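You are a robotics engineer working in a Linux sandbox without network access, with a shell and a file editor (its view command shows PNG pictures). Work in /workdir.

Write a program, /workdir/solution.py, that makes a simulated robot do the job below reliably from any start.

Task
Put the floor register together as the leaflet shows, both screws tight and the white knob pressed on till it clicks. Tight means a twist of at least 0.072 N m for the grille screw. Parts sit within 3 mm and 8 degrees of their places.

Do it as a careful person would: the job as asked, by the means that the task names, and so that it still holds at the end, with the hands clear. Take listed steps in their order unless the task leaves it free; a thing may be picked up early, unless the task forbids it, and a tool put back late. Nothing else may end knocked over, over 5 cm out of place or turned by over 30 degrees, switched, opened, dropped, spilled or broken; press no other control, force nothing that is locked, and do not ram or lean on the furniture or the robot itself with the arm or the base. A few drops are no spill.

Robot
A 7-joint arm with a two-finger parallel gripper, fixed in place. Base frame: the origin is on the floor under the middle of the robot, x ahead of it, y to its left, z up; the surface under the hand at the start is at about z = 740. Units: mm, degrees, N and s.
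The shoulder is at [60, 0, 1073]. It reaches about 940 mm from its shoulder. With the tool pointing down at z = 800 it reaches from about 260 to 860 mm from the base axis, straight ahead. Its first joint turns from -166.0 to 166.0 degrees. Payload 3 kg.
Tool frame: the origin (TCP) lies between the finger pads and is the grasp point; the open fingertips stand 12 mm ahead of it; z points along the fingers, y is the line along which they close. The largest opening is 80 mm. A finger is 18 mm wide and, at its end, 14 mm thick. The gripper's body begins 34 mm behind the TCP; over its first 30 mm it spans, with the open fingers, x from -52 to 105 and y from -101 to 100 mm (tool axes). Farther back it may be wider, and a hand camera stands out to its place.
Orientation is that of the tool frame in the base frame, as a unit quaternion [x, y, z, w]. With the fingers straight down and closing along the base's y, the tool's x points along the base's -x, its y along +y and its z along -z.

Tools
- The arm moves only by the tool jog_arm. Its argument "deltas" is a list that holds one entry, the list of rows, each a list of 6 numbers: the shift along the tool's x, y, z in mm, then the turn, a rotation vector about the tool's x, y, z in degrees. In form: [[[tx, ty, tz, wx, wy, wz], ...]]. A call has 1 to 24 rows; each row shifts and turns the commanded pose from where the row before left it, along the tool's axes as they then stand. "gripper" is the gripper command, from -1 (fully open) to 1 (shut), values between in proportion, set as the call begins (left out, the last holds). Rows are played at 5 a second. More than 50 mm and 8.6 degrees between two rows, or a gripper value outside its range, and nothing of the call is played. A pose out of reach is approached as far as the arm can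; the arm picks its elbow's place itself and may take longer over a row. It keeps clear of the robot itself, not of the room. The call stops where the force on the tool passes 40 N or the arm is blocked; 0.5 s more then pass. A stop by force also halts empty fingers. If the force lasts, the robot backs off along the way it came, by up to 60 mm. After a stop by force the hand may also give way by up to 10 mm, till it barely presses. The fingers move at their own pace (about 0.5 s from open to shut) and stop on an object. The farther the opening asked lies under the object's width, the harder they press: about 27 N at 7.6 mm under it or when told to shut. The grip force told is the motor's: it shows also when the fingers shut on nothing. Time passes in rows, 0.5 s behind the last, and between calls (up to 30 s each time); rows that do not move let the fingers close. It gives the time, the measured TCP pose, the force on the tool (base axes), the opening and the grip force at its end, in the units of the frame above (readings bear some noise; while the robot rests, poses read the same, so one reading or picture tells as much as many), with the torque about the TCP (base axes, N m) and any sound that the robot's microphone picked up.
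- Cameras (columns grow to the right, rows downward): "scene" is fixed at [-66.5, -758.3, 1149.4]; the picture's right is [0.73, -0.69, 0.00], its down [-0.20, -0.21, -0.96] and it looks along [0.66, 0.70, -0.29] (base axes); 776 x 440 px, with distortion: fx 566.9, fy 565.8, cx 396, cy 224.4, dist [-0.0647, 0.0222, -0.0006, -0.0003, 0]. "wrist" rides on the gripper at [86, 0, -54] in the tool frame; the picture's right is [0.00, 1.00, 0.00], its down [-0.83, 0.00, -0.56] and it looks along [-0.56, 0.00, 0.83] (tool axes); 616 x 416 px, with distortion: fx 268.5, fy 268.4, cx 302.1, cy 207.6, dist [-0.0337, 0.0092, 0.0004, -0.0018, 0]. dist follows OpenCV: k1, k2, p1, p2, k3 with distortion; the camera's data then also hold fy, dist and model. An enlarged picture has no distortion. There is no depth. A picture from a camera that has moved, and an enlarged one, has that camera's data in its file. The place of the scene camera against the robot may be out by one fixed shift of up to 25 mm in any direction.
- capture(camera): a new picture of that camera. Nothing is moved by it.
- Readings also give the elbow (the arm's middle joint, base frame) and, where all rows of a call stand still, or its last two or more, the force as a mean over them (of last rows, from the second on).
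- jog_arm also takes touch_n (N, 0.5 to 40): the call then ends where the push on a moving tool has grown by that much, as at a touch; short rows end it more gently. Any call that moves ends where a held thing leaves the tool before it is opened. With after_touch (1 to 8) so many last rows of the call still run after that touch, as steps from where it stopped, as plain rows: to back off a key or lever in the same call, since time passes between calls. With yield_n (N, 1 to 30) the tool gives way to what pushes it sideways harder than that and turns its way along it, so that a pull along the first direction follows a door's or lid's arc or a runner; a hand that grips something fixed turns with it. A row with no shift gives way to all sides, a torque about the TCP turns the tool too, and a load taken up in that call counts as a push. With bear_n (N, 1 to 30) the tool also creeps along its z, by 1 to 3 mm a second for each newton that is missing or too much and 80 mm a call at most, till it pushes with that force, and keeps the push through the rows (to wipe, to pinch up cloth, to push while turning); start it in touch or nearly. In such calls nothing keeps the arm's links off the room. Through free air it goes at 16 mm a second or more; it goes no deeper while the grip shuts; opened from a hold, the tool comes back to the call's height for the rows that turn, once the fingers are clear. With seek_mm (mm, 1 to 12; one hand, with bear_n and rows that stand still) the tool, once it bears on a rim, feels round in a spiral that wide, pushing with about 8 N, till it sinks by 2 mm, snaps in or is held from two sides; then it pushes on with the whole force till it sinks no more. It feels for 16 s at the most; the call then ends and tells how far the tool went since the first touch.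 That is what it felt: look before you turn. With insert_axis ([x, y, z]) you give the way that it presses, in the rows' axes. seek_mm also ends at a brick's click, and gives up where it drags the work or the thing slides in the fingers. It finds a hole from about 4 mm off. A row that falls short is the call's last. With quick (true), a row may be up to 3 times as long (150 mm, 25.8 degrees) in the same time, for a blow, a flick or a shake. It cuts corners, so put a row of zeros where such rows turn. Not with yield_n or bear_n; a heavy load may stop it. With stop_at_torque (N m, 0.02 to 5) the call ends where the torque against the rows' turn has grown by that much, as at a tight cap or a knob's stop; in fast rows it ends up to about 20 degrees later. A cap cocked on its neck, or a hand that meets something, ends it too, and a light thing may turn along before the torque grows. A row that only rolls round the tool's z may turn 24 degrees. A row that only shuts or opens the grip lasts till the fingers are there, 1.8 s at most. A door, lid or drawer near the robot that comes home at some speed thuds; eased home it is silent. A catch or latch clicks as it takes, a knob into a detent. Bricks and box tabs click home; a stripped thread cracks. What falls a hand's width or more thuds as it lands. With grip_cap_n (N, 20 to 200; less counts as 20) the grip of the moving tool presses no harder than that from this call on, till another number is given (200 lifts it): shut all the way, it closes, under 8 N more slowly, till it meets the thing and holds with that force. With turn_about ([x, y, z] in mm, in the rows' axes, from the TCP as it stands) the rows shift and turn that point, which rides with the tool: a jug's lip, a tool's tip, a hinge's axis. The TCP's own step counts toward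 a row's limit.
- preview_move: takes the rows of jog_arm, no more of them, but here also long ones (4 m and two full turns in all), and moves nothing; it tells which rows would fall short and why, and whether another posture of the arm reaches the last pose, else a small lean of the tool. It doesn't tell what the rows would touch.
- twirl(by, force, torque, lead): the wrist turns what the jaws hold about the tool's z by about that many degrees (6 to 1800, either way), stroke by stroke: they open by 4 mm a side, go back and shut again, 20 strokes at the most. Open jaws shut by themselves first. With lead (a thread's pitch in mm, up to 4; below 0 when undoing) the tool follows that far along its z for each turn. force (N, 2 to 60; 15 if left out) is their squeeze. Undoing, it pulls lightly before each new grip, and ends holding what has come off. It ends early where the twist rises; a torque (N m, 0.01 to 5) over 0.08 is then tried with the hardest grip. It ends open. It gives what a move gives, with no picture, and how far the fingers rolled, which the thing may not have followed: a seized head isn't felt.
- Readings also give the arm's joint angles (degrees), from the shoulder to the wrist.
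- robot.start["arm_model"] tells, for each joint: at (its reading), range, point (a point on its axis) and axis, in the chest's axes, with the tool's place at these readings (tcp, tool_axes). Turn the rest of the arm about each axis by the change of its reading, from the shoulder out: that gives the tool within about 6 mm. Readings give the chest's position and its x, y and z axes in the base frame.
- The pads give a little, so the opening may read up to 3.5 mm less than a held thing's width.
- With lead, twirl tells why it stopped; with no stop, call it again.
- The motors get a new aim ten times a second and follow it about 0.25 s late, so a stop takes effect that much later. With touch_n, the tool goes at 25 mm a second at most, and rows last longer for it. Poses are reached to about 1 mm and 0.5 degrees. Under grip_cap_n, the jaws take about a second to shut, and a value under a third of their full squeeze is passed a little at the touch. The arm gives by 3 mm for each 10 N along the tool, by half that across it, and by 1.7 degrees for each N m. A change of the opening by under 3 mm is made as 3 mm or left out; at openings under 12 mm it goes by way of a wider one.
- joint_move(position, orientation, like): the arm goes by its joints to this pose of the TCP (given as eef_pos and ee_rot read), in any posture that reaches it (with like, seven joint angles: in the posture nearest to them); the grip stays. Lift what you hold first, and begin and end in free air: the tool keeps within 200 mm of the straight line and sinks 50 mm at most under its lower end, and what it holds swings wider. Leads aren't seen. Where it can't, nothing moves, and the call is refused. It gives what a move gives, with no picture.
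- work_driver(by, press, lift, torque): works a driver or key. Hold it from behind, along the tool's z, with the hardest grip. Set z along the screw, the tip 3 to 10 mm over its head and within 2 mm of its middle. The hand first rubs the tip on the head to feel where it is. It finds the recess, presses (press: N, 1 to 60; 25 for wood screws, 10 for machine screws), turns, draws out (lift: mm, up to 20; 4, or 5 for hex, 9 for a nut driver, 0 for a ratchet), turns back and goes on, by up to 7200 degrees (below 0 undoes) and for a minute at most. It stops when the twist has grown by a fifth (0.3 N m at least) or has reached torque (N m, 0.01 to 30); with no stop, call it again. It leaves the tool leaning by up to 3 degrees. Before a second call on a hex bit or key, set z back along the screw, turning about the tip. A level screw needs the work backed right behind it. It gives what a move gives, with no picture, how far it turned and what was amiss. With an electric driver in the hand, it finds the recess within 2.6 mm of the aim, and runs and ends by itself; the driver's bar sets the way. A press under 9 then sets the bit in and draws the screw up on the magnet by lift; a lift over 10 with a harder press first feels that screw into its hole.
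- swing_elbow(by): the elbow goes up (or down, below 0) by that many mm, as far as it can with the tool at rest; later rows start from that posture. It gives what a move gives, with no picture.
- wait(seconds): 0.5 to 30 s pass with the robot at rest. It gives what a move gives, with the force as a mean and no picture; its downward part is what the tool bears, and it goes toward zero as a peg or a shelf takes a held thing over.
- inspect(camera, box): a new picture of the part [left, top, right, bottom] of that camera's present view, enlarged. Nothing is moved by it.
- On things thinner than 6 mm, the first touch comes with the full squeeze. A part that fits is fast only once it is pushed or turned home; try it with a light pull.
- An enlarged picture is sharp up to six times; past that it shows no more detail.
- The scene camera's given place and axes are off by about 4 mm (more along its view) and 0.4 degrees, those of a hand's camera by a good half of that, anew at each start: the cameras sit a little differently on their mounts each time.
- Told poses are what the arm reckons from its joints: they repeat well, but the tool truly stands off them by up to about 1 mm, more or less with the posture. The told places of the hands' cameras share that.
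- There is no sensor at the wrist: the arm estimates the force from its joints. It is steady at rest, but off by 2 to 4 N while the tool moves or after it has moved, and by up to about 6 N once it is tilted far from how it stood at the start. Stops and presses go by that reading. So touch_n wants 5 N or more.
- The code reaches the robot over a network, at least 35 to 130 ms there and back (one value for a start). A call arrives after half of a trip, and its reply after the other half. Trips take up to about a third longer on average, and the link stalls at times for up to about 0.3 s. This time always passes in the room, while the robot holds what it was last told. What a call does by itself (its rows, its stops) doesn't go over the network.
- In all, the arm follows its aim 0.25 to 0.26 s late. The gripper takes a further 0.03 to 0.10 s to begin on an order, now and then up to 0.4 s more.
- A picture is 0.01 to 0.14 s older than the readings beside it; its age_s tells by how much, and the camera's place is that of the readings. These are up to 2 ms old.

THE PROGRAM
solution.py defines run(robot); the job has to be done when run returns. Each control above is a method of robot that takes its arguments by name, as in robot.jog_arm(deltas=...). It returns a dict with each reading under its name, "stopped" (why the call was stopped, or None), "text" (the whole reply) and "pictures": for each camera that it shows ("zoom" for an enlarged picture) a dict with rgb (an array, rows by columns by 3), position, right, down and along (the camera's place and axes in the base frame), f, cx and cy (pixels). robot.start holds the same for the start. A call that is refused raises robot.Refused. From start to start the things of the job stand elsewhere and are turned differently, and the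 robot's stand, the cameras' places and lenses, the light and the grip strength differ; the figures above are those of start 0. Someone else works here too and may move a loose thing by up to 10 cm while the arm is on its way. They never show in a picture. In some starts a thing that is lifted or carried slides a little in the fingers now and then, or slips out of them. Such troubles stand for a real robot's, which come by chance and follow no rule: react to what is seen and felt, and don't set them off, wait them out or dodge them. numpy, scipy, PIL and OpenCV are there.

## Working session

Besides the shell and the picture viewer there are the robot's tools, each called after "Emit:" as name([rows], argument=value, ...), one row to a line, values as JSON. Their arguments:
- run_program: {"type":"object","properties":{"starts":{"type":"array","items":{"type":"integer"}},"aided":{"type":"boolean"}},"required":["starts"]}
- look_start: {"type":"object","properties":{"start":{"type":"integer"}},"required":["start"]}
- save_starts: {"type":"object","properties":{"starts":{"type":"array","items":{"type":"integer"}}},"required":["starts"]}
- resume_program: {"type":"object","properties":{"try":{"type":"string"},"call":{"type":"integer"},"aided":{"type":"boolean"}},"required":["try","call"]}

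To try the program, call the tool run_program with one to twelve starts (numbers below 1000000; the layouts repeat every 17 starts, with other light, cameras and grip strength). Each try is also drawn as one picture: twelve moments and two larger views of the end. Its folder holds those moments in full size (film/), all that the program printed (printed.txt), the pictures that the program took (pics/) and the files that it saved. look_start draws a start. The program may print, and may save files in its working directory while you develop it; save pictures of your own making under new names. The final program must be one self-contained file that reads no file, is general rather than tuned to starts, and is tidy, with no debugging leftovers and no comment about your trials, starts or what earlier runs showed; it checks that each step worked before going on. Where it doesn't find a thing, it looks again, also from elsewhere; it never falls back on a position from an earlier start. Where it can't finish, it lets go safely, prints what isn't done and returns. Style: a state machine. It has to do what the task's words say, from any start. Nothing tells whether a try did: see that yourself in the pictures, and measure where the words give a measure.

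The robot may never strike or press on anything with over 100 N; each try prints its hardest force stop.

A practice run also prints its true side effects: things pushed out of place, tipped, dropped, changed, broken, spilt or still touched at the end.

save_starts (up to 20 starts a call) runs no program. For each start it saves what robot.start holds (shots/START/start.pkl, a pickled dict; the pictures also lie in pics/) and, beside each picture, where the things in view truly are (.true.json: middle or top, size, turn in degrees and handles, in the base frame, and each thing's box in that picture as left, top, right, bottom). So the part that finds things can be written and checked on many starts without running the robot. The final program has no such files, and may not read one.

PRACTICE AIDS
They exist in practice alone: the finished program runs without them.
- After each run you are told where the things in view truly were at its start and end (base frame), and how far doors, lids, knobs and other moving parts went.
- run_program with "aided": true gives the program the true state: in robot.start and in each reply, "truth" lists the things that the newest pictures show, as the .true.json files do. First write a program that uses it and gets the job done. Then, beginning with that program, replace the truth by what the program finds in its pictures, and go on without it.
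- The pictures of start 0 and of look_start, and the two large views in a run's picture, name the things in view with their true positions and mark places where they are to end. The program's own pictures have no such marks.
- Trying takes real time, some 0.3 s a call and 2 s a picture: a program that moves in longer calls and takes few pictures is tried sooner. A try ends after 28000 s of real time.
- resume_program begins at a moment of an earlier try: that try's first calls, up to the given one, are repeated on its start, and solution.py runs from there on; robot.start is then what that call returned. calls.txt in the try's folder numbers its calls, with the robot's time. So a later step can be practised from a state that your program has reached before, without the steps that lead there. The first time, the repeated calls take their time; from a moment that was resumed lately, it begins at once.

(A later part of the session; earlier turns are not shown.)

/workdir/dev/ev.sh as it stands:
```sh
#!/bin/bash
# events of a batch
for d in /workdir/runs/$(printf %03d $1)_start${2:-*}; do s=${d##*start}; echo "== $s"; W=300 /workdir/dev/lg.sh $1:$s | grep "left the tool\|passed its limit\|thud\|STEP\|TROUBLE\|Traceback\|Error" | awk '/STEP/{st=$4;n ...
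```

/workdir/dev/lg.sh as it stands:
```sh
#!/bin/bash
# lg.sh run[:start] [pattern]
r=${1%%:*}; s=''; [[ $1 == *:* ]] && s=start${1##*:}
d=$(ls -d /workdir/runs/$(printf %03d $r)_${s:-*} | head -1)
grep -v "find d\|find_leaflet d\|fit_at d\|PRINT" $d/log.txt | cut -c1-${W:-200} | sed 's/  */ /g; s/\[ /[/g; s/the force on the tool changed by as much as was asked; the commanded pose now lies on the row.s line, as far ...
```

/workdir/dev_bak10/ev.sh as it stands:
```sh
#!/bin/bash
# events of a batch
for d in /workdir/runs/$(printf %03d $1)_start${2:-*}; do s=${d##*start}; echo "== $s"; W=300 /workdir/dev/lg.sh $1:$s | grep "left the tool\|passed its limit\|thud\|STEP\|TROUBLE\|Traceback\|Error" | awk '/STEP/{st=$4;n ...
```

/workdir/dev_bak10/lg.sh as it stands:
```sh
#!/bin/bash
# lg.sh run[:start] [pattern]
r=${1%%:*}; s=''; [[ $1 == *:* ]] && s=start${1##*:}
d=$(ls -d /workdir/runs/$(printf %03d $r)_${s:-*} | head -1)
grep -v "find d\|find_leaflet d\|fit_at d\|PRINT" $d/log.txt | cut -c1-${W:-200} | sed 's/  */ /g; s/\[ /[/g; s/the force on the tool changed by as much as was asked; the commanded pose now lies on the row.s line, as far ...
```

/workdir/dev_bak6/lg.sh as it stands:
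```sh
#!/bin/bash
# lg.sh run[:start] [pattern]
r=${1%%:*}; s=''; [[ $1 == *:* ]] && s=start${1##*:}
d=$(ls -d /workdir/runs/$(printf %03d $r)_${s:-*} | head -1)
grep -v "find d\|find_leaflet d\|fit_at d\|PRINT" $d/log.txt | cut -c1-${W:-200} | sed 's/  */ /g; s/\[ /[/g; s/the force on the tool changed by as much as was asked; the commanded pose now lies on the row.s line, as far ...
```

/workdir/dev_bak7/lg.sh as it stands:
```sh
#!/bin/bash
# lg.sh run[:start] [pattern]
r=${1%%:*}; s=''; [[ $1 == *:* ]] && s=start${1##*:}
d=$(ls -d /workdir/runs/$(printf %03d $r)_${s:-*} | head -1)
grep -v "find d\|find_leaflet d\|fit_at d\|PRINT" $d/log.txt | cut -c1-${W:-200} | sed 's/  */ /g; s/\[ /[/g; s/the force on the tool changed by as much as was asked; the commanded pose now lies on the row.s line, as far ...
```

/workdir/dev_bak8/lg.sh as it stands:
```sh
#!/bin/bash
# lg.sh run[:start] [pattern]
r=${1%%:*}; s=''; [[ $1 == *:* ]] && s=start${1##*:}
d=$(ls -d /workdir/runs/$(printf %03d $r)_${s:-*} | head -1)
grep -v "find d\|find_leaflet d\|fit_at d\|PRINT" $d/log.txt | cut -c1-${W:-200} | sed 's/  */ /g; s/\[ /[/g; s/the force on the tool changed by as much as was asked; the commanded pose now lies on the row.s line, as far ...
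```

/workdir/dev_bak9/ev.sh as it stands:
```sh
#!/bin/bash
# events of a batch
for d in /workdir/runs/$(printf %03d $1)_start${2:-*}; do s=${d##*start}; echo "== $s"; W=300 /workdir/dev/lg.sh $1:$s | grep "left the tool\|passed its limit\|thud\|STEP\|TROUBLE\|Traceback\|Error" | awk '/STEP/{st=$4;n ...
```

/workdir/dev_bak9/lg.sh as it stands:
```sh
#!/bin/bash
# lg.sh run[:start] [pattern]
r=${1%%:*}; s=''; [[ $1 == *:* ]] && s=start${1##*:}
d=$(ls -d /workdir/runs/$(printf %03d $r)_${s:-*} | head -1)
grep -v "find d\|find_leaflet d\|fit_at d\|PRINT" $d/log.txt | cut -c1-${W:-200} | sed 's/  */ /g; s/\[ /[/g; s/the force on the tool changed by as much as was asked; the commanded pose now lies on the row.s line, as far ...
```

Emit:
run_program(starts=[221,222,223,224,225,226,227,228,229,230,231,232])

```text
start 221: the program ran to its end; ended at 1285 s after 595 calls; force stops 0; side effects: none; picture: runs/067_start221/film.png
truly, at the start (base frame, mm): louver middle [441.0, 244.0, 750.0], turned -100.0 degrees; louver middle [470.0, 352.0, 750.0], turned -12.0 degrees; louver middle [382.0, 431.0, 750.0], turned 5.0 degrees; louver middle [496.0, 496.0, 750.0], turned -97.0 degrees; louver middle [652.0, 516.0, 750.0], turned -4.0 degrees; louver middle [687.0, 314.0, 750.0], turned 178.0 degrees; louver middle [592.0, 370.0, 750.0], turned 55.0 degrees; tie bar middle [724.0, -330.0, 772.0], turned -78.0 degrees; floor grille middle [430.0, 14.0, 745.0], turned -82.0 degrees; grille screw middle [697.0, -75.0, 744.0], turned -172.0 degrees; grille screw middle [485.0, -121.0, 754.0], turned 120.0 degrees; slide knob middle [588.0, -339.0, 749.0], turned 116.0 degrees
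truly, at the end (base frame, mm): louver middle [595.0, -34.0, 762.0], turned -90.0 degrees; louver middle [595.0, 134.0, 762.0], turned -90.0 degrees; louver middle [595.0, 50.0, 762.0], turned -90.0 degrees; louver middle [596.0, 176.0, 762.0], turned -90.0 degrees; louver middle [595.0, 8.0, 762.0], turned -90.0 degrees; louver middle [595.0, 92.0, 762.0], turned -90.0 degrees; louver middle [594.0, -76.0, 762.0], turned -90.0 degrees; tie bar middle [595.0, 50.0, 786.0], turned 90.0 degrees; floor grille middle [595.0, 50.0, 795.0], turned -90.0 degrees; grille screw middle [595.0, 213.0, 795.0], turned -94.0 degrees; grille screw middle [594.0, -113.0, 795.0], turned 60.0 degrees; slide knob middle [595.0, 50.0, 812.0], turned -139.0 degrees; register frame middle [595.0, 50.0, 768.0], turned -90.0 degrees; leaflet middle [867.0, 34.0, 873.0], turned -89.0 degrees; screw block middle [540.0, -240.0, 749.0], turned -90.0 degrees; cross screwdriver middle [403.0, -295.0, 755.0], turned -85.0 degrees
calls 595 pics 73 sim 1284s real 1715s cpu 34s

start 222: the program ran to its end; ended at 1612 s after 751 calls; force stops 0; side effects: none; picture: runs/067_start222/film.png
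truly, at the start (base frame, mm): louver middle [400.0, 294.0, 750.0], turned -92.0 degrees; louver middle [406.0, 361.0, 750.0], turned -91.0 degrees; louver middle [402.0, 431.0, 750.0], turned -89.0 degrees; louver middle [390.0, 535.0, 750.0], turned -15.0 degrees; louver middle [563.0, 535.0, 750.0], turned -54.0 degrees; louver middle [639.0, 315.0, 750.0], turned -173.0 degrees; louver middle [524.0, 323.0, 750.0], turned 179.0 degrees; tie bar middle [565.0, -329.0, 772.0], turned -91.0 degrees; floor grille middle [354.0, 72.0, 745.0], turned -88.0 degrees; grille screw middle [464.0, -22.0, 743.0], turned -169.0 degrees; grille screw middle [616.0, -395.0, 743.0], turned -72.0 degrees; slide knob middle [724.0, -288.0, 749.0], turned 21.0 degrees; register frame middle [545.0, 50.0, 768.0], turned -90.0 degrees; screw block middle [490.0, -240.0, 749.0], turned -90.0 degrees; leaflet middle [795.0, 43.0, 873.0], turned -91.0 degrees; slotted block middle [565.0, -329.0, 749.0], turned -91.0 degrees
truly, at the end (base frame, mm): louver middle [545.0, 92.0, 762.0], turned -90.0 degrees; louver middle [545.0, 8.0, 762.0], turned -90.0 degrees; louver middle [544.0, 176.0, 762.0], turned -90.0 degrees; louver middle [545.0, 50.0, 762.0], turned -90.0 degrees; louver middle [544.0, 134.0, 762.0], turned -90.0 degrees; louver middle [545.0, -34.0, 762.0], turned -90.0 degrees; louver middle [545.0, -76.0, 762.0], turned -90.0 degrees; tie bar middle [545.0, 50.0, 786.0], turned -90.0 degrees; floor grille middle [544.0, 49.0, 795.0], turned 90.0 degrees; grille screw middle [545.0, -113.0, 795.0], turned 65.0 degrees; grille screw middle [544.0, 213.0, 795.0], turned -75.0 degrees; slide knob middle [545.0, 50.0, 812.0], turned 122.0 degrees; register frame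 middle [545.0, 50.0, 768.0], turned -90.0 degrees; leaflet middle [795.0, 43.0, 873.0], turned -91.0 degrees; screw block middle [490.0, -240.0, 749.0], turned -90.0 degrees; cross screwdriver middle [330.0, -292.0, 748.0], turned -87.0 degrees
seat_grille: the arm stopped: stopped in row 6: the held thing left the tool; the commanded pose is now the measured one
align_driver: the driver's tip is not in sight
calls 751 pics 101 sim 1612s real 2069s cpu 94s

start 223: the program ran to its end; ended at 1509 s after 711 calls; force stops 0; side effects: none; picture: runs/067_start223/film.png
truly, at the start (base frame, mm): louver middle [400.0, 372.0, 750.0], turned -86.0 degrees; louver middle [385.0, 452.0, 750.0], turned 114.0 degrees; louver middle [459.0, 553.0, 750.0], turned -114.0 degrees; louver middle [331.0, 647.0, 750.0], turned 40.0 degrees; louver middle [656.0, 413.0, 750.0], turned 1.0 degrees; louver middle [559.0, 447.0, 750.0], turned -11.0 degrees; louver middle [682.0, 534.0, 750.0], turned 97.0 degrees; tie bar middle [571.0, -212.0, 772.0], turned -94.0 degrees; floor grille middle [372.0, 134.0, 745.0], turned -85.0 degrees; grille screw middle [682.0, -287.0, 743.0], turned -21.0 degrees; grille screw middle [647.0, -189.0, 743.0], turned 84.0 degrees; slide knob middle [419.0, -240.0, 749.0], turned -44.0 degrees; register frame middle [545.0, 150.0, 768.0], turned -90.0 degrees; screw block middle [490.0, -140.0, 749.0], turned -90.0 degrees; leaflet middle [762.0, 49.0, 873.0], turned -87.0 degrees; cross screwdriver middle [356.0, -222.0, 755.0], turned -83.0 degrees
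truly, at the end (base frame, mm): louver middle [545.0, 192.0, 762.0], turned -90.0 degrees; louver middle [545.0, 24.0, 762.0], turned -90.0 degrees; louver middle [546.0, 277.0, 762.0], turned -90.0 degrees; louver middle [545.0, 108.0, 762.0], turned -90.0 degrees; louver middle [545.0, 150.0, 762.0], turned -90.0 degrees; louver middle [546.0, 235.0, 762.0], turned -90.0 degrees; louver middle [545.0, 66.0, 762.0], turned -90.0 degrees; tie bar middle [546.0, 150.0, 786.0], turned -90.0 degrees; floor grille middle [544.0, 150.0, 795.0], turned -90.0 degrees; grille screw middle [545.0, 313.0, 795.0], turned -47.0 degrees; grille screw middle [544.0, -13.0, 795.0], turned 95.0 degrees; slide knob middle [546.0, 150.0, 812.0], turned 61.0 degrees; register frame middle [545.0, 150.0, 768.0], turned -90.0 degrees; leaflet middle [762.0, 49.0, 873.0], turned -87.0 degrees; screw block middle [490.0, -140.0, 749.0], turned -90.0 degrees
seat_louver: the louver does not sit in the fingers as it should
seat_louver: the louver does not sit in the fingers as it should
calls 711 pics 95 sim 1509s real 1998s cpu 49s

start 224: the program ran to its end; ended at 1398 s after 663 calls; force stops 0; side effects: none; picture: runs/067_start224/film.png
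truly, at the start (base frame, mm): louver middle [501.0, -57.0, 750.0], turned -151.0 degrees; louver middle [605.0, -7.0, 750.0], turned -23.0 degrees; louver middle [736.0, 44.0, 750.0], turned 94.0 degrees; louver middle [575.0, 136.0, 750.0], turned 147.0 degrees; louver middle [601.0, -160.0, 750.0], turned 20.0 degrees; louver middle [712.0, -230.0, 750.0], turned -43.0 degrees; louver middle [678.0, -93.0, 750.0], turned 66.0 degrees; tie bar middle [286.0, -717.0, 772.0], turned -126.0 degrees; floor grille middle [271.0, -256.0, 745.0], turned -128.0 degrees; grille screw middle [272.0, -188.0, 750.0], turned 33.0 degrees; grille screw middle [398.0, -536.0, 743.0], turned 24.0 degrees; slide knob middle [247.0, -470.0, 749.0], turned -142.0 degrees; register frame middle [421.0, -350.0, 768.0], turned -135.0 degrees
truly, at the end (base frame, mm): louver middle [451.0, -320.0, 762.0], turned -135.0 degrees; louver middle [510.0, -261.0, 762.0], turned -135.0 degrees; louver middle [361.0, -409.0, 762.0], turned -135.0 degrees; louver middle [421.0, -350.0, 762.0], turned -135.0 degrees; louver middle [391.0, -379.0, 762.0], turned -135.0 degrees; louver middle [480.0, -291.0, 762.0], turned -135.0 degrees; louver middle [331.0, -439.0, 762.0], turned -135.0 degrees; tie bar middle [421.0, -350.0, 786.0], turned 45.0 degrees; floor grille middle [421.0, -349.0, 795.0], turned 45.0 degrees; grille screw middle [536.0, -234.0, 795.0], turned 133.0 degrees; grille screw middle [305.0, -465.0, 795.0], turned -163.0 degrees; slide knob middle [421.0, -350.0, 812.0], turned -44.0 degrees; register frame middle [421.0, -349.0, 768.0], turned -135.0 degrees; leaflet middle [621.0, -537.0, 873.0], turned -135.0 degrees; screw block middle [177.0, -516.0, 749.0], turned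 -135.0 degrees
take_screw: the fingers missed the screw
take_knob: the knob does not stand handy
calls 663 pics 84 sim 1398s real 1697s cpu 41s

start 225: the program ran to its end; ended at 1251 s after 602 calls; force stops 0; side effects: none; picture: runs/067_start225/film.png
truly, at the start (base frame, mm): louver middle [452.0, 280.0, 750.0], turned -73.0 degrees; louver middle [816.0, 320.0, 750.0], turned -112.0 degrees; louver middle [704.0, 212.0, 750.0], turned 8.0 degrees; louver middle [588.0, 479.0, 750.0], turned 61.0 degrees; louver middle [390.0, 404.0, 750.0], turned -105.0 degrees; louver middle [601.0, 319.0, 750.0], turned -34.0 degrees; louver middle [387.0, 514.0, 750.0], turned -180.0 degrees; tie bar middle [669.0, -301.0, 772.0], turned -96.0 degrees; floor grille middle [416.0, 12.0, 745.0], turned -96.0 degrees; grille screw middle [582.0, -162.0, 743.0], turned 92.0 degrees; slide knob middle [598.0, -258.0, 749.0], turned 163.0 degrees
truly, at the end (base frame, mm): louver middle [595.0, 134.0, 762.0], turned -90.0 degrees; louver middle [596.0, 8.0, 762.0], turned -90.0 degrees; louver middle [595.0, -34.0, 762.0], turned -90.0 degrees; louver middle [595.0, -76.0, 762.0], turned -90.0 degrees; louver middle [595.0, 92.0, 762.0], turned -90.0 degrees; louver middle [595.0, 176.0, 762.0], turned -90.0 degrees; louver middle [596.0, 50.0, 762.0], turned -90.0 degrees; tie bar middle [595.0, 51.0, 786.0], turned -90.0 degrees; floor grille middle [595.0, 50.0, 795.0], turned -90.0 degrees; grille screw middle [596.0, 213.0, 795.0], turned -43.0 degrees; grille screw middle [594.0, -113.0, 795.0], turned 84.0 degrees; slide knob middle [595.0, 51.0, 812.0], turned -99.0 degrees; register frame middle [595.0, 50.0, 768.0], turned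 -90.0 degrees; leaflet middle [849.0, -17.0, 873.0], turned -90.0 degrees; screw block middle [540.0, -240.0, 749.0], turned -90.0 degrees; cross screwdriver middle [374.0, -303.0, 755.0], turned -97.0 degrees
calls 602 pics 76 sim 1251s real 1531s cpu 35s

start 226: the program ran to its end; ended at 1587 s after 896 calls; force stops 0; side effects: none; picture: runs/067_start226/film.png
truly, at the start (base frame, mm): louver middle [454.0, 423.0, 750.0], turned 151.0 degrees; louver middle [585.0, 428.0, 750.0], turned -74.0 degrees; louver middle [431.0, 528.0, 750.0], turned -81.0 degrees; louver middle [453.0, 649.0, 750.0], turned -165.0 degrees; louver middle [792.0, 437.0, 750.0], turned 50.0 degrees; louver middle [566.0, 612.0, 750.0], turned -70.0 degrees; louver middle [613.0, 510.0, 750.0], turned -90.0 degrees; tie bar middle [681.0, -187.0, 772.0], turned -93.0 degrees; floor grille middle [456.0, 146.0, 745.0], turned -90.0 degrees; grille screw middle [614.0, -219.0, 743.0], turned -80.0 degrees; grille screw middle [501.0, 75.0, 755.0], turned 3.0 degrees; slide knob middle [624.0, -327.0, 749.0], turned -42.0 degrees
truly, at the end (base frame, mm): louver middle [645.0, 234.0, 762.0], turned -90.0 degrees; louver middle [645.0, 66.0, 762.0], turned -90.0 degrees; louver middle [645.0, 276.0, 762.0], turned -90.0 degrees; louver middle [645.0, 149.0, 762.0], turned -90.0 degrees; louver middle [845.0, 500.0, 750.0], turned 45.0 degrees; louver middle [644.0, 108.0, 762.0], turned -90.0 degrees; louver middle [645.0, 192.0, 762.0], turned -90.0 degrees; tie bar middle [681.0, -187.0, 772.0], turned -93.0 degrees; floor grille middle [456.0, 146.0, 745.0], turned -90.0 degrees; grille screw middle [614.0, -219.0, 743.0], turned -80.0 degrees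; grille screw middle [501.0, 75.0, 755.0], turned 3.0 degrees; slide knob middle [624.0, -327.0, 749.0], turned -42.0 degrees; register frame middle [645.0, 150.0, 768.0], turned -90.0 degrees; leaflet middle [881.0, 106.0, 873.0], turned -85.0 degrees
seat_louver: the arm stopped: stopped in row 6: the held thing left the tool; the commanded pose is now the measured one
take_louver: the arm stopped: stopped in row 5: the held thing left the tool; the commanded pose is now the measured one
take_louver: no louver in sight
take_stray: something is in the way of the louver
take_stray: the fingers missed the louver
push_stray: the louver lies where the fingers cannot reach it
push_stray: the louver lies where the fingers cannot reach it
push_stray: the louver lies where the fingers cannot reach it
push_stray: the louver lies where the fingers cannot reach it
push_stray: the louver lies where the fingers cannot reach it
push_stray: the louver lies where the fingers cannot reach it
push_stray: the louver lies where the fingers cannot reach it
push_stray: the louver lies where the fingers cannot reach it
push_stray: the louver lies where the fingers cannot reach it
push_stray: the louver lies where the fingers cannot reach it
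push_stray: the louver lies where the fingers cannot reach it
push_stray: the louver lies where the fingers cannot reach it
Not done: 1 louvers, the tie bar, the grille, the knob, 2 screws to put in, the louver to find or put in its place
calls 896 pics 159 sim 1587s real 1246s cpu 207s

start 227: the program ran to its end; ended at 1360 s after 675 calls; force stops 0; side effects: none; picture: runs/067_start227/film.png
truly, at the start (base frame, mm): louver middle [449.0, 350.0, 750.0], turned -100.0 degrees; louver middle [357.0, 564.0, 750.0], turned -111.0 degrees; louver middle [330.0, 402.0, 750.0], turned -40.0 degrees; louver middle [487.0, 564.0, 750.0], turned -134.0 degrees; louver middle [573.0, 296.0, 750.0], turned 36.0 degrees; louver middle [695.0, 281.0, 750.0], turned 7.0 degrees; louver middle [689.0, 482.0, 750.0], turned 70.0 degrees; tie bar middle [571.0, -301.0, 772.0], turned -92.0 degrees; floor grille middle [379.0, 60.0, 745.0], turned -84.0 degrees; grille screw middle [412.0, -202.0, 743.0], turned -157.0 degrees; grille screw middle [691.0, -310.0, 743.0], turned -70.0 degrees; slide knob middle [631.0, -438.0, 749.0], turned 149.0 degrees; register frame middle [545.0, 50.0, 768.0], turned -90.0 degrees; leaflet middle [813.0, -23.0, 873.0], turned -90.0 degrees
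truly, at the end (base frame, mm): louver middle [546.0, 134.0, 762.0], turned -90.0 degrees; louver middle [545.0, 50.0, 762.0], turned -90.0 degrees; louver middle [546.0, 176.0, 762.0], turned -90.0 degrees; louver middle [545.0, 92.0, 762.0], turned -90.0 degrees; louver middle [545.0, 7.0, 762.0], turned -90.0 degrees; louver middle [545.0, -34.0, 762.0], turned -90.0 degrees; louver middle [544.0, -76.0, 762.0], turned -90.0 degrees; tie bar middle [545.0, 50.0, 786.0], turned -91.0 degrees; floor grille middle [545.0, 49.0, 795.0], turned 90.0 degrees; grille screw middle [546.0, 213.0, 795.0], turned -46.0 degrees; grille screw middle [544.0, -113.0, 795.0], turned 91.0 degrees; slide knob middle [545.0, 50.0, 812.0], turned -104.0 degrees; register frame middle [545.0, 50.0, 768.0], turned -90.0 degrees; leaflet middle [813.0, -23.0, 873.0], turned -90.0 degrees; screw block middle [492.0, -240.0, 749.0], turned -90.0 degrees
take_louver: the arm stopped: stopped in row 5: the held thing left the tool; the commanded pose is now the measured one
seat_louver: the arm stopped: stopped in row 10: the held thing left the tool; the commanded pose is now the measured one
calls 675 pics 92 sim 1360s real 1641s cpu 56s

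start 228: the program ran to its end; ended at 2286 s after 1229 calls; force stops 1, the hardest at 40 N; side effects: none; picture: runs/067_start228/film.png
truly, at the start (base frame, mm): louver middle [291.0, 545.0, 750.0], turned 159.0 degrees; louver middle [161.0, 532.0, 750.0], turned -41.0 degrees; louver middle [128.0, 431.0, 750.0], turned 47.0 degrees; louver middle [92.0, 662.0, 750.0], turned 69.0 degrees; louver middle [429.0, 620.0, 750.0], turned -129.0 degrees; louver middle [340.0, 780.0, 750.0], turned 145.0 degrees; louver middle [183.0, 777.0, 750.0], turned 2.0 degrees; tie bar middle [758.0, 226.0, 772.0], turned -44.0 degrees; floor grille middle [401.0, 282.0, 745.0], turned -50.0 degrees; grille screw middle [744.0, 69.0, 743.0], turned -136.0 degrees; slide knob middle [818.0, 266.0, 749.0], turned -124.0 degrees
truly, at the end (base frame, mm): louver middle [432.0, 480.0, 762.0], turned -45.0 degrees; louver middle [403.0, 510.0, 762.0], turned -45.0 degrees; louver middle [581.0, 332.0, 762.0], turned -45.0 degrees; louver middle [551.0, 361.0, 762.0], turned -45.0 degrees; louver middle [462.0, 451.0, 762.0], turned -45.0 degrees; louver middle [522.0, 391.0, 762.0], turned -45.0 degrees; louver middle [492.0, 421.0, 762.0], turned -45.0 degrees; tie bar middle [492.0, 421.0, 786.0], turned 135.0 degrees; floor grille middle [491.0, 421.0, 795.0], turned -45.0 degrees; grille screw middle [376.0, 537.0, 795.0], turned -154.0 degrees; grille screw middle [606.0, 305.0, 795.0], turned 167.0 degrees; slide knob middle [492.0, 421.0, 812.0], turned 101.0 degrees; register frame middle [491.0, 421.0, 768.0], turned -45.0 degrees; leaflet middle [681.0, 603.0, 873.0], turned -42.0 degrees; screw block middle [658.0, 177.0, 749.0],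 turned -45.0 degrees; cross screwdriver middle [654.0, 82.0, 755.0], turned -44.0 degrees
seat_bar: the arm stopped: stopped in row 4: the held thing left the tool; the commanded pose is now the measured one
clear_screws: the fingers missed the screw
clear_screws: the fingers missed the screw
seat_grille: the arm stopped: stopped in row 4: the held thing left the tool; the commanded pose is now the measured one
take_grille: the arm stopped: stopped in row 11: the held thing left the tool; the commanded pose is now the measured one
seat_grille: the arm stopped: stopped in row 3: the held thing left the tool; the commanded pose is now the measured one
take_driver: the driver does not lie handy
align_driver: the arm stopped: stopped in row 19: the held thing left the tool; the commanded pose is now the measured one
align_driver: the driver does not meet the table
align_driver: the arm stopped: stopped in row 7: the held thing left the tool; the commanded pose is now the measured one
take_knob: the knob does not stand handy
calls 1229 pics 183 sim 2286s real 2425s cpu 148s

start 229: the program ran to its end; ended at 1308 s after 627 calls; force stops 1, the hardest at 40 N; side effects: none; picture: runs/067_start229/film.png
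truly, at the start (base frame, mm): louver middle [548.0, 292.0, 750.0], turned 54.0 degrees; louver middle [385.0, 370.0, 750.0], turned -33.0 degrees; louver middle [378.0, 496.0, 750.0], turned 133.0 degrees; louver middle [485.0, 469.0, 750.0], turned -9.0 degrees; louver middle [711.0, 315.0, 750.0], turned 154.0 degrees; louver middle [678.0, 449.0, 750.0], turned 168.0 degrees; louver middle [652.0, 140.0, 750.0], turned 7.0 degrees; tie bar middle [582.0, -366.0, 772.0], turned -106.0 degrees; floor grille middle [374.0, 5.0, 745.0], turned -92.0 degrees; grille screw middle [668.0, -65.0, 743.0], turned -93.0 degrees; grille screw middle [395.0, -217.0, 743.0], turned -64.0 degrees; slide knob middle [649.0, -174.0, 749.0], turned 54.0 degrees; register frame middle [545.0, 0.0, 768.0], turned -90.0 degrees
truly, at the end (base frame, mm): louver middle [545.0, -84.0, 762.0], turned -90.0 degrees; louver middle [546.0, 84.0, 762.0], turned -90.0 degrees; louver middle [545.0, -42.0, 762.0], turned -90.0 degrees; louver middle [545.0, 126.0, 762.0], turned -90.0 degrees; louver middle [545.0, -126.0, 762.0], turned -90.0 degrees; louver middle [545.0, 42.0, 762.0], turned -90.0 degrees; louver middle [545.0, 0.0, 762.0], turned -90.0 degrees; tie bar middle [546.0, -1.0, 786.0], turned -90.0 degrees; floor grille middle [545.0, 0.0, 795.0], turned -90.0 degrees; grille screw middle [544.0, -163.0, 795.0], turned 120.0 degrees; grille screw middle [545.0, 163.0, 795.0], turned -94.0 degrees; slide knob middle [546.0, -1.0, 812.0], turned 141.0 degrees; register frame middle [545.0, 0.0, 768.0], turned -90.0 degrees; leaflet middle [809.0, -5.0, 873.0], turned -90.0 degrees; screw block middle [490.0, -290.0, 749.0], turned -90.0 degrees; cross screwdriver middle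 [320.0, -312.0, 755.0], turned -103.0 degrees
take_knob: the knob does not stand handy
calls 627 pics 81 sim 1308s real 1706s cpu 39s

start 230: the program ran to its end; ended at 1429 s after 708 calls; force stops 0; side effects: none; picture: runs/067_start230/film.png
truly, at the start (base frame, mm): louver middle [420.0, 240.0, 750.0], turned -101.0 degrees; louver middle [410.0, 363.0, 750.0], turned -96.0 degrees; louver middle [314.0, 390.0, 750.0], turned 173.0 degrees; louver middle [411.0, 488.0, 750.0], turned 93.0 degrees; louver middle [562.0, 223.0, 750.0], turned -83.0 degrees; louver middle [540.0, 345.0, 750.0], turned -90.0 degrees; louver middle [592.0, 438.0, 750.0], turned 161.0 degrees; tie bar middle [676.0, -345.0, 772.0], turned -76.0 degrees; floor grille middle [380.0, 2.0, 745.0], turned -91.0 degrees; grille screw middle [398.0, -88.0, 751.0], turned -51.0 degrees; grille screw middle [340.0, -207.0, 743.0], turned -175.0 degrees; slide knob middle [564.0, -452.0, 749.0], turned -12.0 degrees; register frame middle [545.0, 0.0, 768.0], turned -90.0 degrees; leaflet middle [810.0, 84.0, 873.0], turned -91.0 degrees
truly, at the end (base frame, mm): louver middle [545.0, 126.0, 762.0], turned -90.0 degrees; louver middle [544.0, 42.0, 762.0], turned -90.0 degrees; louver middle [544.0, 0.0, 762.0], turned -90.0 degrees; louver middle [544.0, -84.0, 762.0], turned -90.0 degrees; louver middle [544.0, -42.0, 762.0], turned -90.0 degrees; louver middle [545.0, 84.0, 762.0], turned -90.0 degrees; louver middle [545.0, -126.0, 762.0], turned -90.0 degrees; tie bar middle [545.0, 0.0, 786.0], turned -90.0 degrees; floor grille middle [545.0, 0.0, 795.0], turned 90.0 degrees; grille screw middle [545.0, -163.0, 795.0], turned -60.0 degrees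; grille screw middle [545.0, 163.0, 795.0], turned -94.0 degrees; slide knob middle [545.0, 0.0, 812.0], turned 105.0 degrees; register frame middle [545.0, 0.0, 768.0], turned -90.0 degrees; leaflet middle [810.0, 84.0, 873.0], turned -91.0 degrees; screw block middle [490.0, -290.0, 749.0], turned -90.0 degrees; cross screwdriver middle [358.0, -349.0, 755.0], turned -90.0 degrees
seat_bar: the tie bar does not go down onto the pins
seat_bar: the tie bar does not go down onto the pins
take_screw: the screw is not where it was
calls 708 pics 93 sim 1429s real 1910s cpu 41s

start 231: the program ran to its end; ended at 1619 s after 782 calls; force stops 1, the hardest at 77 N; side effects: none; picture: runs/067_start231/film.png
truly, at the start (base frame, mm): louver middle [402.0, 327.0, 750.0], turned -83.0 degrees; louver middle [481.0, 446.0, 750.0], turned -88.0 degrees; louver middle [524.0, 583.0, 750.0], turned -133.0 degrees; louver middle [352.0, 441.0, 750.0], turned 143.0 degrees; louver middle [511.0, 342.0, 750.0], turned 25.0 degrees; louver middle [363.0, 583.0, 750.0], turned 64.0 degrees; louver middle [643.0, 354.0, 750.0], turned -156.0 degrees; tie bar middle [566.0, -289.0, 772.0], turned -81.0 degrees; floor grille middle [397.0, 87.0, 745.0], turned -90.0 degrees; grille screw middle [642.0, -244.0, 743.0], turned -99.0 degrees; grille screw middle [658.0, -354.0, 743.0], turned -17.0 degrees; slide knob middle [754.0, -252.0, 749.0], turned -102.0 degrees
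truly, at the end (base frame, mm): louver middle [545.0, 142.0, 762.0], turned -90.0 degrees; louver middle [545.0, 100.0, 762.0], turned -90.0 degrees; louver middle [545.0, 184.0, 762.0], turned -90.0 degrees; louver middle [544.0, -26.0, 762.0], turned -90.0 degrees; louver middle [545.0, 58.0, 762.0], turned -90.0 degrees; louver middle [544.0, 16.0, 762.0], turned -90.0 degrees; louver middle [545.0, 226.0, 762.0], turned -90.0 degrees; tie bar middle [544.0, 100.0, 786.0], turned 90.0 degrees; floor grille middle [546.0, 99.0, 795.0], turned -90.0 degrees; grille screw middle [544.0, -63.0, 795.0], turned 128.0 degrees; grille screw middle [546.0, 263.0, 795.0], turned -90.0 degrees; slide knob middle [544.0, 100.0, 812.0], turned -108.0 degrees; register frame middle [545.0, 100.0, 768.0], turned -90.0 degrees; leaflet middle [753.0, 15.0, 873.0], turned -89.0 degrees; screw block middle [490.0, -190.0, 749.0], turned -90.0 degrees
take_louver: the fingers missed the louver
take_grille: the fingers missed the grille
take_grille: something is in the way of the grille
take_knob: the knob does not stand handy
calls 782 pics 112 sim 1619s real 1908s cpu 100s

start 232: the program ran to its end; ended at 1611 s after 729 calls; force stops 0; side effects: none; picture: runs/067_start232/film.png
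truly, at the start (base frame, mm): louver middle [516.0, -21.0, 750.0], turned -127.0 degrees; louver middle [555.0, 143.0, 750.0], turned -47.0 degrees; louver middle [607.0, 96.0, 750.0], turned -50.0 degrees; louver middle [701.0, 137.0, 750.0], turned -138.0 degrees; louver middle [778.0, 77.0, 750.0], turned 126.0 degrees; louver middle [671.0, -53.0, 750.0], turned -5.0 degrees; louver middle [756.0, -147.0, 750.0], turned 175.0 degrees; tie bar middle [219.0, -581.0, 772.0], turned -125.0 degrees; floor grille middle [351.0, -184.0, 745.0], turned -142.0 degrees; grille screw middle [285.0, -173.0, 754.0], turned -79.0 degrees; grille screw middle [279.0, -217.0, 749.0], turned -176.0 degrees; slide knob middle [324.0, -449.0, 749.0], turned -38.0 degrees; register frame middle [491.0, -279.0, 768.0], turned -135.0 degrees
truly, at the end (base frame, mm): louver middle [432.0, -338.0, 762.0], turned -135.0 degrees; louver middle [462.0, -309.0, 762.0], turned -135.0 degrees; louver middle [552.0, -220.0, 762.0], turned -135.0 degrees; louver middle [582.0, -191.0, 762.0], turned -135.0 degrees; louver middle [522.0, -250.0, 762.0], turned -135.0 degrees; louver middle [402.0, -367.0, 762.0], turned -135.0 degrees; louver middle [492.0, -279.0, 762.0], turned -135.0 degrees; tie bar middle [492.0, -279.0, 786.0], turned 44.0 degrees; floor grille middle [491.0, -280.0, 795.0], turned -135.0 degrees; grille screw middle [607.0, -164.0, 795.0], turned -136.0 degrees; grille screw middle [376.0, -394.0, 795.0], turned 75.0 degrees; slide knob middle [492.0, -279.0, 812.0], turned -44.0 degrees; register frame middle [492.0, -279.0, 768.0], turned -135.0 degrees; leaflet middle [598.0, -459.0, 873.0], turned -128.0 degrees; screw block middle [247.0, -445.0, 749.0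], turned -135.0 degrees; cross screwdriver middle [133.0, -442.0, 755.0], turned -144.0 degrees
align_driver: the driver's tip is not in sight
calls 729 pics 90 sim 1611s real 2005s cpu 40s
```

```bash
cd /workdir && N=14 C=190 dev/ev.sh 67 226; W=220 dev/lg.sh 67:226 "STEP\|SEARCH\|SURVEY\|TROUBLE\|travel" | head -70 | cut -c1-210
```

```text
== 226
seat_louver [122 187s] {} -> row 6: LEFT; [462.8 536.3 782.8] F [0.3 0.9 0.2] w 0.0 
take_louver [180 272s] {} -> row 5: LEFT; [584.1 426.7 783.4] F [-0.9 0.5 -1.8] w 0.0 
take_louver [292 433s] no louver in sight
take_stray [348 534s] something is in the way of the louver
take_stray [458 708s] the fingers missed the louver
push_stray [492 764s] the louver lies where the fingers cannot reach it
push_stray [535 852s] the louver lies where the fingers cannot reach it
push_stray [572 928s] the louver lies where the fingers cannot reach it
push_stray [610 1003s] the louver lies where the fingers cannot reach it
push_stray [646 1074s] the louver lies where the fingers cannot reach it
push_stray [680 1143s] the louver lies where the fingers cannot reach it
push_stray [714 1212s] the louver lies where the fingers cannot reach it
push_stray [748 1279s] the louver lies where the fingers cannot reach it
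push_stray [784 1350s] the louver lies where the fingers cannot reach it
[0 0s] STEP find_frame
[10 13s] STEP look_round
[22 27s] SURVEY [('leaflet', 51, 139, 5), ('grille', 4, -189, 0), ('tie bar', 339, 36, 177), ('driver', 297, -206, 1), ('louver', -278, -60, 16), ('louver', -377, -213, 9), ('louver', -497, -192, -74), ('louver
[42 60s] SURVEY [('grille', 4, -189, 0), ('tie bar', 339, 36, 177), ('driver', 297, -206, 1), ('louver', -278, -60, 16), ('louver', -377, -213, 9), ('louver', -497, -192, -74), ('louver', -361, -33, -1), ('louv
[42 60s] STEP take_louver
[52 83s] STEP seat_louver
[65 102s] STEP take_louver
[74 117s] STEP seat_louver
[87 136s] STEP take_louver
[97 150s] STEP seat_louver
[111 172s] STEP take_louver
[120 186s] STEP seat_louver
[122 187s] TROUBLE seat_louver the arm stopped: stopped in row 6: the held thing left the tool; the commanded pose is now the measured one
[124 191s] STEP find_stray
[148 221s] SEARCH louver [-385.8 -181.46 25.2 ] -> (array([-444.67, -185.88, -0.05]), 'x', array([0.41, -0.91, 0.01]), 'z', array([-0.01, 0.01, 1. ])) []
[148 221s] STEP take_louver
[157 238s] STEP seat_louver
[171 260s] STEP take_louver
[180 272s] TROUBLE take_louver the arm stopped: stopped in row 5: the held thing left the tool; the commanded pose is now the measured one
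[182 276s] STEP find_stray
[206 304s] SEARCH louver [-277.62 -59.89 25.4 ] -> (array([-274.27, -59.61, -0.41]), 'x', array([0.96, 0.26, -0.01]), 'z', array([0.01, 0.01, 1. ])) []
[206 304s] STEP take_louver
[217 327s] STEP seat_louver
[233 352s] STEP take_louver
[243 366s] STEP seat_louver
[259 390s] STEP take_louver
[272 408s] SURVEY [('grille', 4, -189, 0), ('tie bar', 339, 36, 177), ('driver', 297, -206, 1), ('knob', 476, -21, -1), ('block', 290, -55, 0), ('stand', 339, 36, 177), ('fitted louver', -126, 0, 0), ('fitted l
[292 433s] SURVEY [('grille', 4, -189, 0), ('tie bar', 339, 36, 177), ('driver', 297, -206, 1), ('knob', 476, -21, -1), ('block', 290, -55, 0), ('stand', 339, 36, 177), ('fitted louver', -126, 0, 0), ('fitted l
[292 433s] TROUBLE take_louver no louver in sight
[293 439s] STEP find_stray
[341 511s] SEARCH louver [0. 0. 0.] -> (array([-50.48, -36.87, 6.1 ]), 'x', array([0.04, 1. , -0.01]), 'z', array([-0.08, 0.01, 1. ])) []
[341 511s] STEP take_stray
[348 534s] TROUBLE take_stray something is in the way of the louver
[350 538s] STEP find_stray
[446 679s] SEARCH louver [-50.48 -36.87 6.1 ] -> (array([-287.8 , 147.68, -0.29]), 'x', array([-0.76, 0.64, 0.09]), 'z', array([0.07, -0.05, 1. ])) []
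[446 679s] STEP take_stray
[448 679s] travel [(2, -14), (0, -35)]
[458 708s] TROUBLE take_stray the fingers missed the louver
[460 712s] STEP find_stray
[462 712s] travel [(1, -22), (0, -23)]
[480 736s] travel [(1, -28), (0, -38)]
[487 749s] travel [(1, -40), (0, -38)]
[492 764s] SEARCH louver [-287.8 147.68 -0.29] -> (array([-350. , 200.4 , -0.71]), 'x', array([-0.71, 0.71, -0.03]), 'z', array([-0.01, 0.03, 1. ])) []
[492 764s] STEP take_stray
[492 764s] STEP push_stray
[492 764s] TROUBLE push_stray the louver lies where the fingers cannot reach it
[494 775s] STEP find_stray
[500 779s] travel [(1, -40), (0, -38)]
[507 792s] travel [(1, -40), (0, -38)]
[518 810s] travel [(1, -23), (0, -30)]
[530 838s] travel [(1, -38), (0, -38)]
[535 852s] SEARCH louver [-350. 200.4 0. ] -> (array([-349.77, 200.49, -0.87]), 'x', array([-0.71, 0.71, -0.03]), 'z', array([-0.02, 0.02, 1. ])) []
[535 852s] STEP take_stray
[535 852s] STEP push_stray
[535 852s] TROUBLE push_stray the louver lies where the fingers cannot reach it
[537 862s] STEP find_stray
[543 865s] travel [(1, -23), (0, -38)]
[549 878s] travel [(1, -40), (0, -38)]
[560 896s] travel [(1, -22), (0, -36)]
[567 912s] travel [(1, -40), (0, -38)]
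[572 928s] SEARCH louver [-349.77 200.49 0. ] -> (array([-349.83, 201.05, -0.59]), 'x', array([-0.71, 0.71, -0.02]), 'z', array([-0.01, 0.02, 1. ])) []
[572 928s] STEP take_stray
[572 928s] STEP push_stray
[572 928s] TROUBLE push_stray the louver lies where the fingers cannot reach it
[574 937s] STEP find_stray
[580 942s] travel [(1, -23), (0, -38)]
[587 955s] travel [(1, -40), (0, -38)]
[598 974s] travel [(1, -22), (0, -36)]
[605 988s] travel [(1, -40), (0, -38)]
[610 1003s] SEARCH louver [-349.83 201.05 0. ] -> (array([-350.16, 201.02, -1.25]), 'x', array([-0.71, 0.71, -0.02]), 'z', array([-0.01, 0.02, 1. ])) []
```

```bash
cd /workdir && for s in 228 229 231; do echo == $s; W=260 dev/lg.sh 67:$s | grep -B7 -A2 "passed its limit" | grep -v "fit#" | cut -c1-230; done; echo; for s in 221 222 223 224 225 227 228 229 230 231 232; do echo $s $(dev/lg.sh 67:$s " travel " | cut -d' ' -f1,4- | tr '\n' ' '); done
```

```text
== 228
[370 571s] feel [-0. -0. -34.] False h 25.9 aim [-0.21 0.26 -1.85] F [2.3, 0.4, 1.3]
[373 575s] settle 3 miss [-0.01 -0.19 -0.13 -0.05 -0.35 -0.03] aim [-0.02 0.24 -2.58] j [55. 74. -28. 47. 27. 89. -5.]
[374 578s] jog_arm {'touch_n': 6} -> stopped in row 11: touch [574.5 470.5 754.8] F [2. 1.2 1.7] w 21.8 
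[374 578s] feel [0. 0. -16.5] True h 14.8 aim [0. 0. 0.] F [2.0, 1.2, 1.7]
[376 580s] jog_arm {'touch_n': 5} -> stopped in row 5: touch [573.1 468.3 755.8] F [5.4 1.1 1. ] w 21.8 
[376 580s] feel [-7.05 -5.6 0. ] True h 15.8 aim [0. 0. 0.] F [5.4, 1.1, 1.0]
[377 581s] feel [-0. -0. -2.5] False h 15.0 aim [-0.53 -0.23 1.63] F [4.2, -1.0, 4.8]
[378 582s] jog_arm {'gripper': 1.0} -> stopped in row 1: the force on the tool passed its limit at 40 N (the readings are from after the stop); the commanded pose is now the measured one [573.9 469.3 756.6] F [1.9 1.4 -1.1] w 2.4 
[378 582s] grip 0 -> 2.4 41.1
[382 591s] feel [-0. -0. -17.] False h 25.8 aim [0.53 -0.46 -0.88] F [1.2, 1.2, 0.2]
== 229
[379 705s] grip 24 -> 24.1 0.0
[385 713s] STEP take_screw
[393 725s] locate [217. -151.21 2.23] -> (array([216.24, -157.51, 3.52]), array([0.97, -0.07, -0.24]))
[397 730s] feel [-0. -0. -34.] False h 26.0 aim [0.06 0.18 -0.5 ] F [-0.2, 0.6, -0.6]
[399 733s] settle 2 miss [0.24 -0.13 0.1 0.23 -0.01 0.23] aim [0.1 -0.03 -0.7 ] j [-23. 19. -7. 154. 19. 7. -44.]
[400 736s] jog_arm {'touch_n': 6} -> stopped in row 11: the force on the tool passed its limit at 40 N (the readings are from after the stop); the commanded pose is now the measured one [387.4 -216.2 751.8] F [-1.3 0. -0.5] w 18.0
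[400 736s] feel [0. 0. -16.5] True h 11.8 aim [0. 0. 0.] F [-1.3, 0.0, -0.5]
[401 737s] grip 0 -> 7.8 27.7
== 231
[297 458s] locate [343.25 97.37 6. ] -> (array([341.13, 104.32, 4.07]), array([-0.92, -0.35, -0.17]))
[297 458s] STEP take_grille
[307 475s] feel [-0. -0. -57.86] False h 17.1 aim [0.73 -0.83 -0.43] F [0.3, 0.5, 2.8]
[310 478s] settle 3 miss [0.83 -0.23 2.2 0.56 -0.01 0.01] aim [0.83 -0.23 2.2 ] j [29. 22. -17. 164. -18. -14. -59.]
[311 479s] jog_arm {'gripper': 1.0} -> stopped in row 1: the force on the tool passed its limit at 77 N (the readings are from after the stop); the commanded pose is now the measured one [396.1 87.2 756.8] F [0.1 0.6 0.4] w 28.8 
[311 479s] grip 0 -> 28.8 0.0
[312 481s] grip 33.9 -> 33.8 0.0

221
222
223 [131 [(1, -28), (0, -30)]
224 [317 [(1, -40), (2, -33)] [376 [(1, -23), (1, -21)]
225
227
228
229
230
231
232
```

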